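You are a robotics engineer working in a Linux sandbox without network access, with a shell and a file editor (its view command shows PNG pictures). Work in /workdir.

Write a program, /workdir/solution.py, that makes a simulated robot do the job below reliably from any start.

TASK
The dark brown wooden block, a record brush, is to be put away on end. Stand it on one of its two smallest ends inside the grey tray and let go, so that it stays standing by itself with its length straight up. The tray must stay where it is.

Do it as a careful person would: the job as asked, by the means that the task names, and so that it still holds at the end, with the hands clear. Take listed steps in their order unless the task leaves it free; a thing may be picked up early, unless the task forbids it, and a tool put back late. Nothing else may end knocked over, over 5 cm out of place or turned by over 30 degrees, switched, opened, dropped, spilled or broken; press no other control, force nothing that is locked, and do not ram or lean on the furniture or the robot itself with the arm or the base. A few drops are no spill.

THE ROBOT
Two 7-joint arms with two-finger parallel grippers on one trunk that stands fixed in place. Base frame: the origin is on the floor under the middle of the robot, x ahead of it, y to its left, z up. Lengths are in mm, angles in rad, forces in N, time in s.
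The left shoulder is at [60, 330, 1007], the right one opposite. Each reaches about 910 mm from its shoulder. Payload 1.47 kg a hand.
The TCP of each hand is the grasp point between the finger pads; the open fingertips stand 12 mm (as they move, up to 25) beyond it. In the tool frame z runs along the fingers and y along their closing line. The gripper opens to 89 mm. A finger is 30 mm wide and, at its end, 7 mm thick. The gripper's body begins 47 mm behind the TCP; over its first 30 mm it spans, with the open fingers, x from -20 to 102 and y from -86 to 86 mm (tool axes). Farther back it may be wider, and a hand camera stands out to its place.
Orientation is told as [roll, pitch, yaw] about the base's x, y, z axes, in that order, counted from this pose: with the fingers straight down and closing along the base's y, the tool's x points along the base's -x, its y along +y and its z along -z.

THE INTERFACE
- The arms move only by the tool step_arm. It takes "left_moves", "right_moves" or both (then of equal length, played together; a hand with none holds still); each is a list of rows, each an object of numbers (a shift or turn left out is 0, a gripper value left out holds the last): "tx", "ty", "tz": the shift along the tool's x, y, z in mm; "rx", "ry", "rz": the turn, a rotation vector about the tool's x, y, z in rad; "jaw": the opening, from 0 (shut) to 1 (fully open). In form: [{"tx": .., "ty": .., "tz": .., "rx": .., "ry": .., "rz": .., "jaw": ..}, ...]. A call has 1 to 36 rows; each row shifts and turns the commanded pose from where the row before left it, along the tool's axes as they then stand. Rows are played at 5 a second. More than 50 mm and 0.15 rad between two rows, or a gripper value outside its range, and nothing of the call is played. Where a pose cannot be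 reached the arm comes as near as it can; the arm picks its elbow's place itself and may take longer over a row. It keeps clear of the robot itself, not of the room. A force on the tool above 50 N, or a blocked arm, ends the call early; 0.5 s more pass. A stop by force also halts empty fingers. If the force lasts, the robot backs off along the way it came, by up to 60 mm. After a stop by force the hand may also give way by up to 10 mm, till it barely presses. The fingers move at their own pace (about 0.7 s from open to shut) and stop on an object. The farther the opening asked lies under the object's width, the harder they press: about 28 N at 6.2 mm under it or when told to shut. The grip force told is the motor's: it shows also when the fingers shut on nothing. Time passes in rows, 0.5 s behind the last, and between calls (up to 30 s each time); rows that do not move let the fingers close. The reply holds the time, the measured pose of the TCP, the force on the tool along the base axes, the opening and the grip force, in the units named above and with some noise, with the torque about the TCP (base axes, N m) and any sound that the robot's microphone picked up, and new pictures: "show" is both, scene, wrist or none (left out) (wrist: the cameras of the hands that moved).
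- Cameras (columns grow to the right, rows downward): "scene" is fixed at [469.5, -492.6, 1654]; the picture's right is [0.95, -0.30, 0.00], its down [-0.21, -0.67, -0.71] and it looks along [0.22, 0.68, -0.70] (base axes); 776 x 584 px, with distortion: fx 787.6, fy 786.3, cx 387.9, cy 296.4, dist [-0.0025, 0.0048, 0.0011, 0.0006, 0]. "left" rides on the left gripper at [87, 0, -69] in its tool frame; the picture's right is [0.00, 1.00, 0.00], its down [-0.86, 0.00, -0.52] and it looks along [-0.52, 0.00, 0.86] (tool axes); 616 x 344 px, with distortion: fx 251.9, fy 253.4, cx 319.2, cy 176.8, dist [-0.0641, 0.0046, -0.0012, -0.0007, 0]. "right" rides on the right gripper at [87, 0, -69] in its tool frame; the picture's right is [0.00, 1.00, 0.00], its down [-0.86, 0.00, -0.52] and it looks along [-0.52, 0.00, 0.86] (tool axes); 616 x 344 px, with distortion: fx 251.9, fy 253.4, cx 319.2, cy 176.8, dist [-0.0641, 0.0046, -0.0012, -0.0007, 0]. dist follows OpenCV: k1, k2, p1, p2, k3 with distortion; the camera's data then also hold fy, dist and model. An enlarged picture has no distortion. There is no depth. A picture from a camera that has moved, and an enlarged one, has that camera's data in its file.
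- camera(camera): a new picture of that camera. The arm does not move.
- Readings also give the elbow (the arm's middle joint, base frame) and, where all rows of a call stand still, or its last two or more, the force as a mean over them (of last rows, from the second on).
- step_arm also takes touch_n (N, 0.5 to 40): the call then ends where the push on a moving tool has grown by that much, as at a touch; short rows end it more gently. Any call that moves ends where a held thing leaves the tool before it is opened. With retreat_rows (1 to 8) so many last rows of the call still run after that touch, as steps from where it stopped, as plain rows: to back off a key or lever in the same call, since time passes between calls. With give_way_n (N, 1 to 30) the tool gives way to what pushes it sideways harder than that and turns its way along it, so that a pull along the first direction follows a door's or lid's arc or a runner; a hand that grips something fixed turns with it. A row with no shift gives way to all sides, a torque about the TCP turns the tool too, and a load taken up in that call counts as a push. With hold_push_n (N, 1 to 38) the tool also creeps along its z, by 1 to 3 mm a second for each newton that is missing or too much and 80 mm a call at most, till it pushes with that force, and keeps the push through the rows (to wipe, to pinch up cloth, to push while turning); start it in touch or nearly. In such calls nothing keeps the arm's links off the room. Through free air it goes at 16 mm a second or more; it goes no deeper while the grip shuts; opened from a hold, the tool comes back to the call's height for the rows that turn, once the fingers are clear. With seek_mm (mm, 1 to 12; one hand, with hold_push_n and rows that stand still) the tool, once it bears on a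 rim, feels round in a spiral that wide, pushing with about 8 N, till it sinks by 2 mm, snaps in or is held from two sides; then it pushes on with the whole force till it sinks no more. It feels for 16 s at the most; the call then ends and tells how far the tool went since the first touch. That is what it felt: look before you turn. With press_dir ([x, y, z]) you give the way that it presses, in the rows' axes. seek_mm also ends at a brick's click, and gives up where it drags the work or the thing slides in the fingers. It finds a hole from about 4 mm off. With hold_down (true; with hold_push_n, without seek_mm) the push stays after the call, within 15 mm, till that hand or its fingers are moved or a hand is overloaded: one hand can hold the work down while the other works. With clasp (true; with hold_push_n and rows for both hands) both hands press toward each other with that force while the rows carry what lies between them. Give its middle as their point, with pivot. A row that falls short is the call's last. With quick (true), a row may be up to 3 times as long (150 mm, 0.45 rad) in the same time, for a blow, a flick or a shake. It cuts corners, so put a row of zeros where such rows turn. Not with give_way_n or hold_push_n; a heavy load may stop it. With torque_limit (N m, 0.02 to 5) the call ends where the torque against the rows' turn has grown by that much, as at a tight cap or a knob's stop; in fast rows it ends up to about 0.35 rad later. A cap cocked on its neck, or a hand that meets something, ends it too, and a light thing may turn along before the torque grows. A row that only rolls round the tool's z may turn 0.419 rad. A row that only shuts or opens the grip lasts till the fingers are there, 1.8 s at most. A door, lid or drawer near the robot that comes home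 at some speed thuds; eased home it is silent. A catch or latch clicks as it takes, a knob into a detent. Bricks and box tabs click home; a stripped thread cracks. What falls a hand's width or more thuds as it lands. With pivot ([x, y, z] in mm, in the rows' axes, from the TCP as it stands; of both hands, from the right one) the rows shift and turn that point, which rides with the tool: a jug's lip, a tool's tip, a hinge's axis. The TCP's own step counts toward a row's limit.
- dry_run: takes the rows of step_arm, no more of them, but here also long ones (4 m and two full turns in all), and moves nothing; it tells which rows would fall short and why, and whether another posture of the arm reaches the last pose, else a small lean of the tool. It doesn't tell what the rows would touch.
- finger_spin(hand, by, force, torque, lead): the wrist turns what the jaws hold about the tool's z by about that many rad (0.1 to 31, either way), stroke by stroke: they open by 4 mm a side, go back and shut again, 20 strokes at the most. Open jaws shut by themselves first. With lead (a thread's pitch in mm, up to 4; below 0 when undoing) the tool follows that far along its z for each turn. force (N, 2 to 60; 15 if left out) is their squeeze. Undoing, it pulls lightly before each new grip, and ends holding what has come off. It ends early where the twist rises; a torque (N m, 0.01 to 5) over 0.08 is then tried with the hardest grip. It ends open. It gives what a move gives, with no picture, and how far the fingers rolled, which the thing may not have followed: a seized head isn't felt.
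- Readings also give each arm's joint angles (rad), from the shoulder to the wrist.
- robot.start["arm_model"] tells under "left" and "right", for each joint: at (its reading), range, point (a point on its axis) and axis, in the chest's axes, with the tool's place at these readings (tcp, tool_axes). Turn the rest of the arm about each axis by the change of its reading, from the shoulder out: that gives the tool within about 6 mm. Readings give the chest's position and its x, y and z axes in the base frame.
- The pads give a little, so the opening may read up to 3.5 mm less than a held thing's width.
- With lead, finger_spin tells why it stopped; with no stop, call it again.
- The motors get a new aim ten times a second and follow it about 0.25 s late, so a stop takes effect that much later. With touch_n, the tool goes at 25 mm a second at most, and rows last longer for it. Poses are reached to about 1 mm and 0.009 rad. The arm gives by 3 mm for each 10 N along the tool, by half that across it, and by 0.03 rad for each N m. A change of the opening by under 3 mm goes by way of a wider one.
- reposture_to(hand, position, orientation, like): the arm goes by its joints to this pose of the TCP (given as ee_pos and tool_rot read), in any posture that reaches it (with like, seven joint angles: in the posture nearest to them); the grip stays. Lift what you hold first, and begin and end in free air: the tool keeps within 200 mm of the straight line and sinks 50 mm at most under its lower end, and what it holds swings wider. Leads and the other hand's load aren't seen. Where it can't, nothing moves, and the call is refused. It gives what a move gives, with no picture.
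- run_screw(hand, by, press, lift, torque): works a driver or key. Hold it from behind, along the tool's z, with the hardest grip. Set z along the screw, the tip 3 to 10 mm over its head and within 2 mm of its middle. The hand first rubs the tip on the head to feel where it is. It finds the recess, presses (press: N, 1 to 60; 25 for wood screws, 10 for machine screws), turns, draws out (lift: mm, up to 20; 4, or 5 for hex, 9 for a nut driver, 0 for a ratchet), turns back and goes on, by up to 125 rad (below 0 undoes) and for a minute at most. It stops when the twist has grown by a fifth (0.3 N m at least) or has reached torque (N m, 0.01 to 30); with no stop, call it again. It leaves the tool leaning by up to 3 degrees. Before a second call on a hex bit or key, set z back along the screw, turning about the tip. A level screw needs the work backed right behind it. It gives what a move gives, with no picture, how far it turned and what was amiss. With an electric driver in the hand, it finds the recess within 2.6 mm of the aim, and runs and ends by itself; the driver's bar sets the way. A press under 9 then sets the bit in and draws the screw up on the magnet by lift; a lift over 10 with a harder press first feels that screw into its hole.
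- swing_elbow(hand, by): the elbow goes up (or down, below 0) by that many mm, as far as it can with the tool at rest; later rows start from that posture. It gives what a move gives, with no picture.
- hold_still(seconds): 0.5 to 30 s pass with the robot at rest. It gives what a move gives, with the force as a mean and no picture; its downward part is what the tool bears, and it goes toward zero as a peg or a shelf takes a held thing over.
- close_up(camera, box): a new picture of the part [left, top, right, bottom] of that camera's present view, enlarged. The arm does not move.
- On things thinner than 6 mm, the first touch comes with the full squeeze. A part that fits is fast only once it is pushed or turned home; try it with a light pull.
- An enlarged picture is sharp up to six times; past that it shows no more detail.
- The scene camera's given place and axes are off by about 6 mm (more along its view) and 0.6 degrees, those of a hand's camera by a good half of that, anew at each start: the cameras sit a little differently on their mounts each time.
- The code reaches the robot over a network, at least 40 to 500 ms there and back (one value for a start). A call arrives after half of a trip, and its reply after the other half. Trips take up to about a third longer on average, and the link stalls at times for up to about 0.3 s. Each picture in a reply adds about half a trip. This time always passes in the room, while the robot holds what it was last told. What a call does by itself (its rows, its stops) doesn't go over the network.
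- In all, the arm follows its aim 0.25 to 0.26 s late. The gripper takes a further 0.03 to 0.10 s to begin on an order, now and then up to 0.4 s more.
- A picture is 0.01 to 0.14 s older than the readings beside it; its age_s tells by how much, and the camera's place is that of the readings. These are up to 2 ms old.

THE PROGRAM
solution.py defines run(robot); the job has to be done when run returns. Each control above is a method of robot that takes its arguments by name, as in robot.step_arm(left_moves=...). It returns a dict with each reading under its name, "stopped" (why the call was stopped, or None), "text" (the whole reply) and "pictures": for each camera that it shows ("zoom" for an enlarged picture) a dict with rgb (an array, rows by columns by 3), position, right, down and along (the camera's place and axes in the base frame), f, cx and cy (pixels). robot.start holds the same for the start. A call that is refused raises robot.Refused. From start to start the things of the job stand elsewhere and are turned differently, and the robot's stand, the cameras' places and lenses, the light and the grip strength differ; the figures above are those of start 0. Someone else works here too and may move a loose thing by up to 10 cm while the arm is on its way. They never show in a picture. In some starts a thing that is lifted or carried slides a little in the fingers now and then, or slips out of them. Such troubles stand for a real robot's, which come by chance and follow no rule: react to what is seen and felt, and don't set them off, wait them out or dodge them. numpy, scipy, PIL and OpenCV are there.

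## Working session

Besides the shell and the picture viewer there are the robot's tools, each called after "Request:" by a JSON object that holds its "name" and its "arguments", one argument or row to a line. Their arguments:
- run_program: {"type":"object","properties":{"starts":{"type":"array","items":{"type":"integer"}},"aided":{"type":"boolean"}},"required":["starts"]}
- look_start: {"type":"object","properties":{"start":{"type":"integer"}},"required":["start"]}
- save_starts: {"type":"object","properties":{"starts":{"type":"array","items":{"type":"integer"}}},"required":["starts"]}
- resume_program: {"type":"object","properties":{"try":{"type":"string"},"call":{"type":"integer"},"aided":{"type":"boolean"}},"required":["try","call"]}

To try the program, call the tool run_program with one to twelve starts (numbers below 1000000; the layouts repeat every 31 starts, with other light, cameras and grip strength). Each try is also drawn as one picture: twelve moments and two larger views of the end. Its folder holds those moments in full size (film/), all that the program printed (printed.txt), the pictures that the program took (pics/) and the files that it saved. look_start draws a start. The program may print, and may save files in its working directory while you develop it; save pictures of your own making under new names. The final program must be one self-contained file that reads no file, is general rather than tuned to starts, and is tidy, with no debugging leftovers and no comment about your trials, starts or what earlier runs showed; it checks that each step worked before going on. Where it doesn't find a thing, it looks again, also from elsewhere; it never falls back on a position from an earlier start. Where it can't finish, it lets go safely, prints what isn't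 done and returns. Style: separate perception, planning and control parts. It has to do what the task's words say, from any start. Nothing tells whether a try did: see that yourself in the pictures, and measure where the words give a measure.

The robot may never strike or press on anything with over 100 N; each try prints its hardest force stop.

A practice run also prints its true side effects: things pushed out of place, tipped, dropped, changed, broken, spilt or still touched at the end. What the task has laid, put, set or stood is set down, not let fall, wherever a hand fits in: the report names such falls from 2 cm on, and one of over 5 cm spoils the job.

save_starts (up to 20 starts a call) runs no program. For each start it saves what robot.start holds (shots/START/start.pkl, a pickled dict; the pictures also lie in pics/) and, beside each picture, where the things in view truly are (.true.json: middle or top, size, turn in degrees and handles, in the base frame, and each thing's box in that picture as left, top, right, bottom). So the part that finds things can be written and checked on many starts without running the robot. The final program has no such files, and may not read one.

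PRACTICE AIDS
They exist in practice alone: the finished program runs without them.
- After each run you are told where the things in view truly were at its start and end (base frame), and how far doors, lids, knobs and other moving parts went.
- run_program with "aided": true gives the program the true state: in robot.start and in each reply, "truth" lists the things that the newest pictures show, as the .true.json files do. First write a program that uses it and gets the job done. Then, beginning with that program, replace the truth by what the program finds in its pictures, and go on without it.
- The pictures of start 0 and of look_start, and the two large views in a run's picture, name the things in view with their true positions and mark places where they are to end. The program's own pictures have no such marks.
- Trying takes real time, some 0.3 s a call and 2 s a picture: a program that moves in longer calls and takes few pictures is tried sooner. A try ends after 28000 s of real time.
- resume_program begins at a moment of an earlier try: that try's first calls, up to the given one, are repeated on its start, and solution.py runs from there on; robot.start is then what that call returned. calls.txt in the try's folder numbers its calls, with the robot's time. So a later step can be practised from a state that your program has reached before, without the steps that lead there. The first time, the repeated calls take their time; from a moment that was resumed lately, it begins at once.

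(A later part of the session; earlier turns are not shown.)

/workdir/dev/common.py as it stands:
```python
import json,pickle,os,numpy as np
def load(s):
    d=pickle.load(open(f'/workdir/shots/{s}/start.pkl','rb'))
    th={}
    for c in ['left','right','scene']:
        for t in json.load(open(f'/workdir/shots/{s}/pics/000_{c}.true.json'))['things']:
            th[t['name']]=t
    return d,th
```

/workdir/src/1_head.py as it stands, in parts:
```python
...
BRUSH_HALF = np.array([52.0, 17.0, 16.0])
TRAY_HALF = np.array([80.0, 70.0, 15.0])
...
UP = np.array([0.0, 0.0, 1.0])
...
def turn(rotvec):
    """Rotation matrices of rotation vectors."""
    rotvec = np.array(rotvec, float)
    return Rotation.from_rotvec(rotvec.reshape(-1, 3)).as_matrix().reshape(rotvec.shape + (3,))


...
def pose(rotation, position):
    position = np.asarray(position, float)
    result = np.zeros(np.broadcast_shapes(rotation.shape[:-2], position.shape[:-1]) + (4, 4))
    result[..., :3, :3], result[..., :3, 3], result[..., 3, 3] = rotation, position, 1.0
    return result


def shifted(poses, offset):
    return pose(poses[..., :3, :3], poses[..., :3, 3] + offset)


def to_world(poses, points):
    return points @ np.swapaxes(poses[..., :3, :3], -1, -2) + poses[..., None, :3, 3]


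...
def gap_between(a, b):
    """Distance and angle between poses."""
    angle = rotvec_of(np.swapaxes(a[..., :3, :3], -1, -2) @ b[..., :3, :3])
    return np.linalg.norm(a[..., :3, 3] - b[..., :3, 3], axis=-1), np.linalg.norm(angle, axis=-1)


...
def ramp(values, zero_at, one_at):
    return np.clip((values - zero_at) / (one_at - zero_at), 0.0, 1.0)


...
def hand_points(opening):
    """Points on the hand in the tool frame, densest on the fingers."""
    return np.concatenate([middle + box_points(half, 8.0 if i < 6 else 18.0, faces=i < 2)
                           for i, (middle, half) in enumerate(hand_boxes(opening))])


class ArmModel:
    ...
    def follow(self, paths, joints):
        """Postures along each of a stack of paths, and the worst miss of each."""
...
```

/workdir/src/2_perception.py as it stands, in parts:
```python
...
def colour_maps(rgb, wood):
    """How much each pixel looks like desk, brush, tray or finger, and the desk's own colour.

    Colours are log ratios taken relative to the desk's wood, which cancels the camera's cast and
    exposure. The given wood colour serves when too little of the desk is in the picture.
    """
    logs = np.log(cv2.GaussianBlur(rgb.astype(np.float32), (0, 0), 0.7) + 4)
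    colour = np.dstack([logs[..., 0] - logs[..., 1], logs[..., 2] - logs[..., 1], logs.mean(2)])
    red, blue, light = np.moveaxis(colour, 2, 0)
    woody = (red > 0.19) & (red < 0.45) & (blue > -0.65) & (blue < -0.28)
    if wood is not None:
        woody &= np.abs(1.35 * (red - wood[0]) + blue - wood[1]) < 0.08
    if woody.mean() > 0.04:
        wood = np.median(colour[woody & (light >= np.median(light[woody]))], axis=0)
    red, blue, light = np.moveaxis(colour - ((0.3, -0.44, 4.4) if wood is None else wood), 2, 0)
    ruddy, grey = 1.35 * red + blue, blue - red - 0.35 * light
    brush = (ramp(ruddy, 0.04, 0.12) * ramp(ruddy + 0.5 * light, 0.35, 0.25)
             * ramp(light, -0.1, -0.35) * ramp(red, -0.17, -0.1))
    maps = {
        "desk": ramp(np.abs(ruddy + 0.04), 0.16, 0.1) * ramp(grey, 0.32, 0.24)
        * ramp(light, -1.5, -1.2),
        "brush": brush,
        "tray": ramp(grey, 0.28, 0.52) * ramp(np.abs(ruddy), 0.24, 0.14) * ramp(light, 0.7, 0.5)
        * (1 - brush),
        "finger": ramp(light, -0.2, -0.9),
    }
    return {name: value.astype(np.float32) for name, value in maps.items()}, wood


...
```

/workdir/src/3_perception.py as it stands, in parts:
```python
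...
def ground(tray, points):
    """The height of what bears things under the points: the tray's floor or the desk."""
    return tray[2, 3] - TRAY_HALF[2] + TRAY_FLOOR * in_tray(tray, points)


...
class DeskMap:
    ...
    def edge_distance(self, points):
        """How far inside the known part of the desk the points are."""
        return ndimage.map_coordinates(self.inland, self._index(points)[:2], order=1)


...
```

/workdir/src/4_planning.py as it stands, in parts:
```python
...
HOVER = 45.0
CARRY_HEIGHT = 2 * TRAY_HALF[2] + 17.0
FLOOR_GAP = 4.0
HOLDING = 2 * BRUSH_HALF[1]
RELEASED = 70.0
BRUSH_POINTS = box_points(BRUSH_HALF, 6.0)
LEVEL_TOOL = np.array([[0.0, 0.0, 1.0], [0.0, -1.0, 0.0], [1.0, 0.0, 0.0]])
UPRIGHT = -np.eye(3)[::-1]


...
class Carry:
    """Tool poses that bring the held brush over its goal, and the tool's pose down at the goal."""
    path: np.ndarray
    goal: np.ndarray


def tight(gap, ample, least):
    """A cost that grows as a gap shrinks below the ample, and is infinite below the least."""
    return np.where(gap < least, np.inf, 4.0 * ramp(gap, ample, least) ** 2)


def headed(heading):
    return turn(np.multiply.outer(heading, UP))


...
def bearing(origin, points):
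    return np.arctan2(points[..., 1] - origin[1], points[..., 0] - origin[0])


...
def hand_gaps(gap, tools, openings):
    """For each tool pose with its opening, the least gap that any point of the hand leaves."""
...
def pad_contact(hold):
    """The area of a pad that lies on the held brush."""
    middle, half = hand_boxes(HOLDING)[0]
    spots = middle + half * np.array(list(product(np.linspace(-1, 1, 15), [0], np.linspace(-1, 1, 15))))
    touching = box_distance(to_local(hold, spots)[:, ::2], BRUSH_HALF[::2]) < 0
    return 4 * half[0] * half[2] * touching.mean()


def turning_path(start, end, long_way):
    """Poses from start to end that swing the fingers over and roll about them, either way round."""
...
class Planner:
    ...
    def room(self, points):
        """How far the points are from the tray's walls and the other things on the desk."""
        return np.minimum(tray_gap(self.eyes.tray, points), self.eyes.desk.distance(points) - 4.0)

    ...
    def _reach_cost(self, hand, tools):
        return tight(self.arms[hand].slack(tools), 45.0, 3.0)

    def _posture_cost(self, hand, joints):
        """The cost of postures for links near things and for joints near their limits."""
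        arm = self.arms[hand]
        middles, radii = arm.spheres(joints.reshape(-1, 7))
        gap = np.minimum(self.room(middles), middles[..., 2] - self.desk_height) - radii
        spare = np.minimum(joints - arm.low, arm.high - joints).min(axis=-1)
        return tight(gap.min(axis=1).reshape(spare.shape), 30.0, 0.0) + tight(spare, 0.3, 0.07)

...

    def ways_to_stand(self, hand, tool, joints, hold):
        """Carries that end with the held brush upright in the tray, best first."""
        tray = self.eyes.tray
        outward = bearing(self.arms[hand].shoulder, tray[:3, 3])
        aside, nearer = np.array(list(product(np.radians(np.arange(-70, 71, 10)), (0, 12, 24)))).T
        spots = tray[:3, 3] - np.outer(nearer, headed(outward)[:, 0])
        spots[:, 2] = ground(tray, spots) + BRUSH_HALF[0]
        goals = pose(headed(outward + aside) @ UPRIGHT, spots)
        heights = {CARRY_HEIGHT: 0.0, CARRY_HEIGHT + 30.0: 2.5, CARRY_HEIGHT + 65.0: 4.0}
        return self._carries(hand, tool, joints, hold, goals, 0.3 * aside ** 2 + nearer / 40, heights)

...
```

```bash
cd /workdir; python - <<'E'
p='src/4_planning.py';s=open(p).read()
s=s.replace('''CARRY_HEIGHT = 2 * TRAY_HALF[2] + 17.0
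FLOOR_GAP''','''FLOOR_GAP''')
s=s.replace('''UPRIGHT = -np.eye(3)[::-1]
''','''
# The brush stands on its wood alone, so it is set down leaning a little towards its cloth side.
UPRIGHT = turn([0.0, 0.017, 0.0]) @ -np.eye(3)[::-1]

# How far the brush could slide down and still hang in the fingers; carries leave room for that.
SAG = 42.0

# Heights of the load over the desk, at the start of a carry and from halfway on, with their costs.
CARRY_HEIGHTS = {(14, 14): 0.0, (35, 85): 0.3, (85, 85): 0.9, (35, 125): 2.0, (125, 125): 2.6,
                 (165, 165): 4.0}
''')
s=s.replace('''    path: np.ndarray
    goal: np.ndarray
''','''    path: np.ndarray
    goal: np.ndarray
    upright: bool
''')
i=s.index("    def ways_to_stand")
s=s[:i]+'''    def carries(self, hand, tool, joints, hold):
        """Carries of the held brush, best first: to stand it up if the hold allows, else to lay it."""
        if pad_contact(hold) > 300.0 or (tool @ hold)[2, 0] < -0.7:
            yield from self._carries(hand, tool, joints, hold, *self._standing_places(hand))
        yield from self._carries(hand, tool, joints, hold, *self._lying_places(hand, tool @ hold))

    def _standing_places(self, hand):
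        """Upright poses of the brush in the tray, and their costs."""
        tray = self.eyes.tray
        outward = bearing(self.arms[hand].shoulder, tray[:3, 3])
        aside, nearer = np.array(list(product(np.radians(np.arange(-70, 71, 10)), (0, 12, 24)))).T
        spots = tray[:3, 3] - np.outer(nearer, headed(outward)[:, 0])
        spots[:, 2] = ground(tray, spots) + BRUSH_HALF[0]
        return pose(headed(outward + aside) @ UPRIGHT, spots), 0.3 * aside ** 2 + nearer / 40

    def _lying_places(self, hand, brush):
        """Poses in which the brush would lie easy to grip, and their costs."""
        steps = np.arange(-180, 181, 20.0)
        x, y, aside = np.array(list(product(steps, steps, (-0.35, 0.0, 0.35)))).T
        spots = brush[:3, 3] + np.c_[x, y, 0 * x]
        spots[:, 2] = ground(self.eyes.tray, spots) + BRUSH_HALF[2]
        goals = pose(headed(bearing(self.arms[hand].shoulder, spots) + aside), spots)
        points = to_world(goals, BRUSH_POINTS)
        regrasps = goals @ self.pinches.tools[self.pinches.costs.argmin()]
        return goals, (np.hypot(x, y) / 100 + 2 * self._reach_cost(hand, regrasps)
                       + tight(self.room(points).min(axis=1), 40.0, 12.0)
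                       + tight(self.eyes.desk.edge_distance(points).min(axis=1), 50.0, 10.0))

    def _carries(self, hand, tool, joints, hold, goals, costs):
        """The best few carries to the goals, which are poses of the brush."""
        ends = goals @ np.linalg.inv(hold)
        distance, angle = gap_between(ends, tool)
        costs = costs + self._reach_cost(hand, ends) + 0.4 * angle + distance / 300
        good = np.argsort(costs)[:60]
        costs[good] += tight(hand_gaps(self._room_over_ground, ends[good],
                                       np.full(len(good), RELEASED)), 20.0, 3.0)
        options = []
        for i, long_way in product(good[np.argsort(costs[good])][:16], (False, True)):
            path, roll = turning_path(tool, ends[i], long_way)
            if roll < 4.4 and np.isfinite(costs[i]):
                cost, path = self._lifted(path, hold)
                options.append((costs[i] + cost + 0.1 * roll,
                                Carry(path, ends[i], goals[i, 2, 0] < -0.7)))
        if not options:
            return []
        postures, miss = self.arms[hand].follow(
            np.array([[*carry.path, carry.goal] for _, carry in options]), joints)
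        strain = self._posture_cost(hand, postures[:, 1:]).max(axis=1)
        costs = np.where(miss < 2.0, strain + [cost for cost, _ in options], np.inf)
        return [options[i][1] for i in np.argsort(costs)[:6] if np.isfinite(costs[i])]

    def _lifted(self, path, hold):
        """A path raised till the hand and the brush, even if that sags, pass over everything."""
        brush, hand = to_world(path @ hold, BRUSH_POINTS), to_world(path, hand_points(HOLDING))
        lowest = np.minimum(brush[..., 2].min(axis=1), hand[..., 2].min(axis=1))
        load = np.concatenate([brush - SAG * UP, hand], axis=1)
        best_cost, best = np.inf, path
        for (first, later), cost in CARRY_HEIGHTS.items():
            if cost < best_cost:
                heights = self.desk_height + np.interp(np.linspace(0, 2, len(path)), (0, 1),
                                                       (first, later))
                lifts = np.outer(np.maximum(heights, lowest[0]) - lowest, UP)
                gaps = self.room(load + lifts[:, None]).min(axis=1)
                cost += tight(gaps.min() - min(gaps[0], 12.0), 0.0, -8.0)
                if gaps.min() > 3.0 and cost < best_cost:
                    best_cost, best = cost, shifted(path, lifts)
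        return best_cost, best
'''
open(p,'w').write(s)

p='src/2_perception.py';s=open(p).read()
s=s.replace('''    brush = (ramp(ruddy, 0.04, 0.12) * ramp(ruddy + 0.5 * light, 0.35, 0.25)''','''    brush = (ramp(ruddy - 0.055 * light, 0.06, 0.13) * ramp(ruddy + 0.5 * light, 0.35, 0.25)''')
open(p,'w').write(s)
E
cat dev/t6.py; cat dev/t3.py
```

```text
import sys,time;sys.path.insert(0,'/workdir')
from solution import *
from t3 import start
def holdtxt(H):
    T = np.linalg.inv(H); return "depth %.0f h %.0f slant %.0f area %.0f" % (T[0, 3] + 52, T[2, 3] + 16, np.degrees(np.arctan2(-T[2, 2], T[0, 2])), pad_contact(H))
t0=time.time();P=None
print(len(hand_points(89.)))
for s in map(int,sys.argv[1:]):
    d,th,eyes,V,B=start(s)
    b=th['record brush'];t=th['recycling tray']
    B=pose(headed(np.radians(b['yaw'])),b['centre']);eyes.tray=pose(headed(np.radians(t['yaw'])),t['centre'])
    t0=time.time()
    if P is None: P=Planner(eyes.arms,eyes);print('pinches',len(P.pinches.costs),time.time()-t0);t0=time.time()
    P.arms,P.eyes=eyes.arms,eyes
    g=P.grasp(B,HANDS if s%31!=13 else ['left'],None,tool_pose(d,'left'));t1=time.time()
    if g is None: print(s,'NONE',t1-t0);continue
    sk = np.degrees(np.arccos(min(1, abs((g.tool @ g.hold)[:3, 0] @ B[:3, 0]))))
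    lo,q=P.lookout(g.hand,g.tool[:3,3],g.tool[:3,:3]);gl=P.can_glide(g,lo,q,B)
    W=P.ways_to_stand(g.hand,g.tool,g.joints,g.hold);t2=time.time()
    L=P.ways_to_lay(g.hand,g.tool,g.joints,g.hold);t3=time.time()
    txt=''
    if W:
        c=W[0];qq,m=P.arms[g.hand].follow(np.array([[*c.path,c.goal]]),g.joints)
        txt='aside %.0f off %.0f j7 %.2f slack %.0f post %.1f top %.0f'%(np.degrees(np.arctan2(c.goal[1,2],c.goal[0,2])-bearing(P.arms[g.hand].shoulder,c.goal[:3,3])),np.linalg.norm((c.goal@g.hold)[:2,3]-t['centre'][:2]),qq[0,-1,6],P.arms[g.hand].slack(c.goal),P._posture_cost(g.hand,qq).max(),c.path[-1,2,3]-c.goal[2,3])
    print(s,"%s %s skew %.0f open %.0f slack %.0f gap %.1f post %.1f" % (g.hand, holdtxt(g.hold), sk, g.opening, P.arms[g.hand].slack(g.tool), P.room(to_world(g.tool, hand_points(g.opening))).min(),P._posture_cost(g.hand,g.joints[None])[0]),gl,'|',len(W),txt,'| lay',len(L),'t %.1f %.1f %.1f'%(t1-t0,t2-t1,t3-t2))
import sys,time;sys.path.insert(0,'/workdir')
from solution import *
from common import load
from mont import mont
np.set_printoptions(precision=1,suppress=True,linewidth=200)
def yawerr(T,y): return round(float((np.degrees(np.arctan2(T[1,0],T[0,0]))-y+90)%180-90),1)
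def start(s):
    d,th=load(s);eyes=Eyes({h:ArmModel(d,h) for h in HANDS});V=eyes.views(d['pictures'],d)
    if not eyes.locate_tray(V): return d,th,eyes,V,None
    B=find_brush(V,eyes.tray);eyes.desk.add(V,eyes.tray,B)
    return d,th,eyes,V,B
def deskpic(eyes):
    m=eyes.desk;h=(m.room<0).sum(2);im=np.zeros((150,150,3),'u1');im[m.inland>0]=(0,60,0);im[(m.inland>0)&m.empty[:,:,0]]=(0,110,0);im[h>0]=cv2.applyColorMap((h*19).astype('u1'),cv2.COLORMAP_JET)[h>0]
    for T,hf in((eyes.tray,TRAY_HALF),):
        i=m._index(to_world(T,box_points(hf,4))).round().astype(int);im[i[0],i[1]]=255
    return im[::-1,::-1].copy()
if __name__=='__main__':
  ims=[];ET=[];EB=[]
  R=range(int(sys.argv[1]),int(sys.argv[2]))
  for s in R:
    t0=time.time();d,th,eyes,V,B=start(s);t=th['recycling tray'];b=th['record brush']
    if eyes.tray is None: print(s,'NO TRAY');continue
    T=eyes.tray;ET.append(np.r_[T[:3,3]-t['centre'],yawerr(T,t['yaw'])]);ims.append(deskpic(eyes))
    if B is None: print(s,'NO BRUSH');continue
    EB.append(np.r_[B[:3,3]-b['centre'],yawerr(B,b['yaw'])]);sc=agreement(V,'brush',BRUSH_SHAPE,B,tray_walls(T))
    if np.abs(ET[-1]).max()>7 or np.abs(EB[-1]).max()>8 or sc<.55: print(s,ET[-1],EB[-1],round(sc,2),round(B[2,0],2),round(time.time()-t0,1))
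  print(np.mean(ET,0),np.std(ET,0),np.mean(EB,0),np.std(EB,0),time.time()-t0)
  mont(ims[:32],'m4.png',8,1.5,list(R))
```

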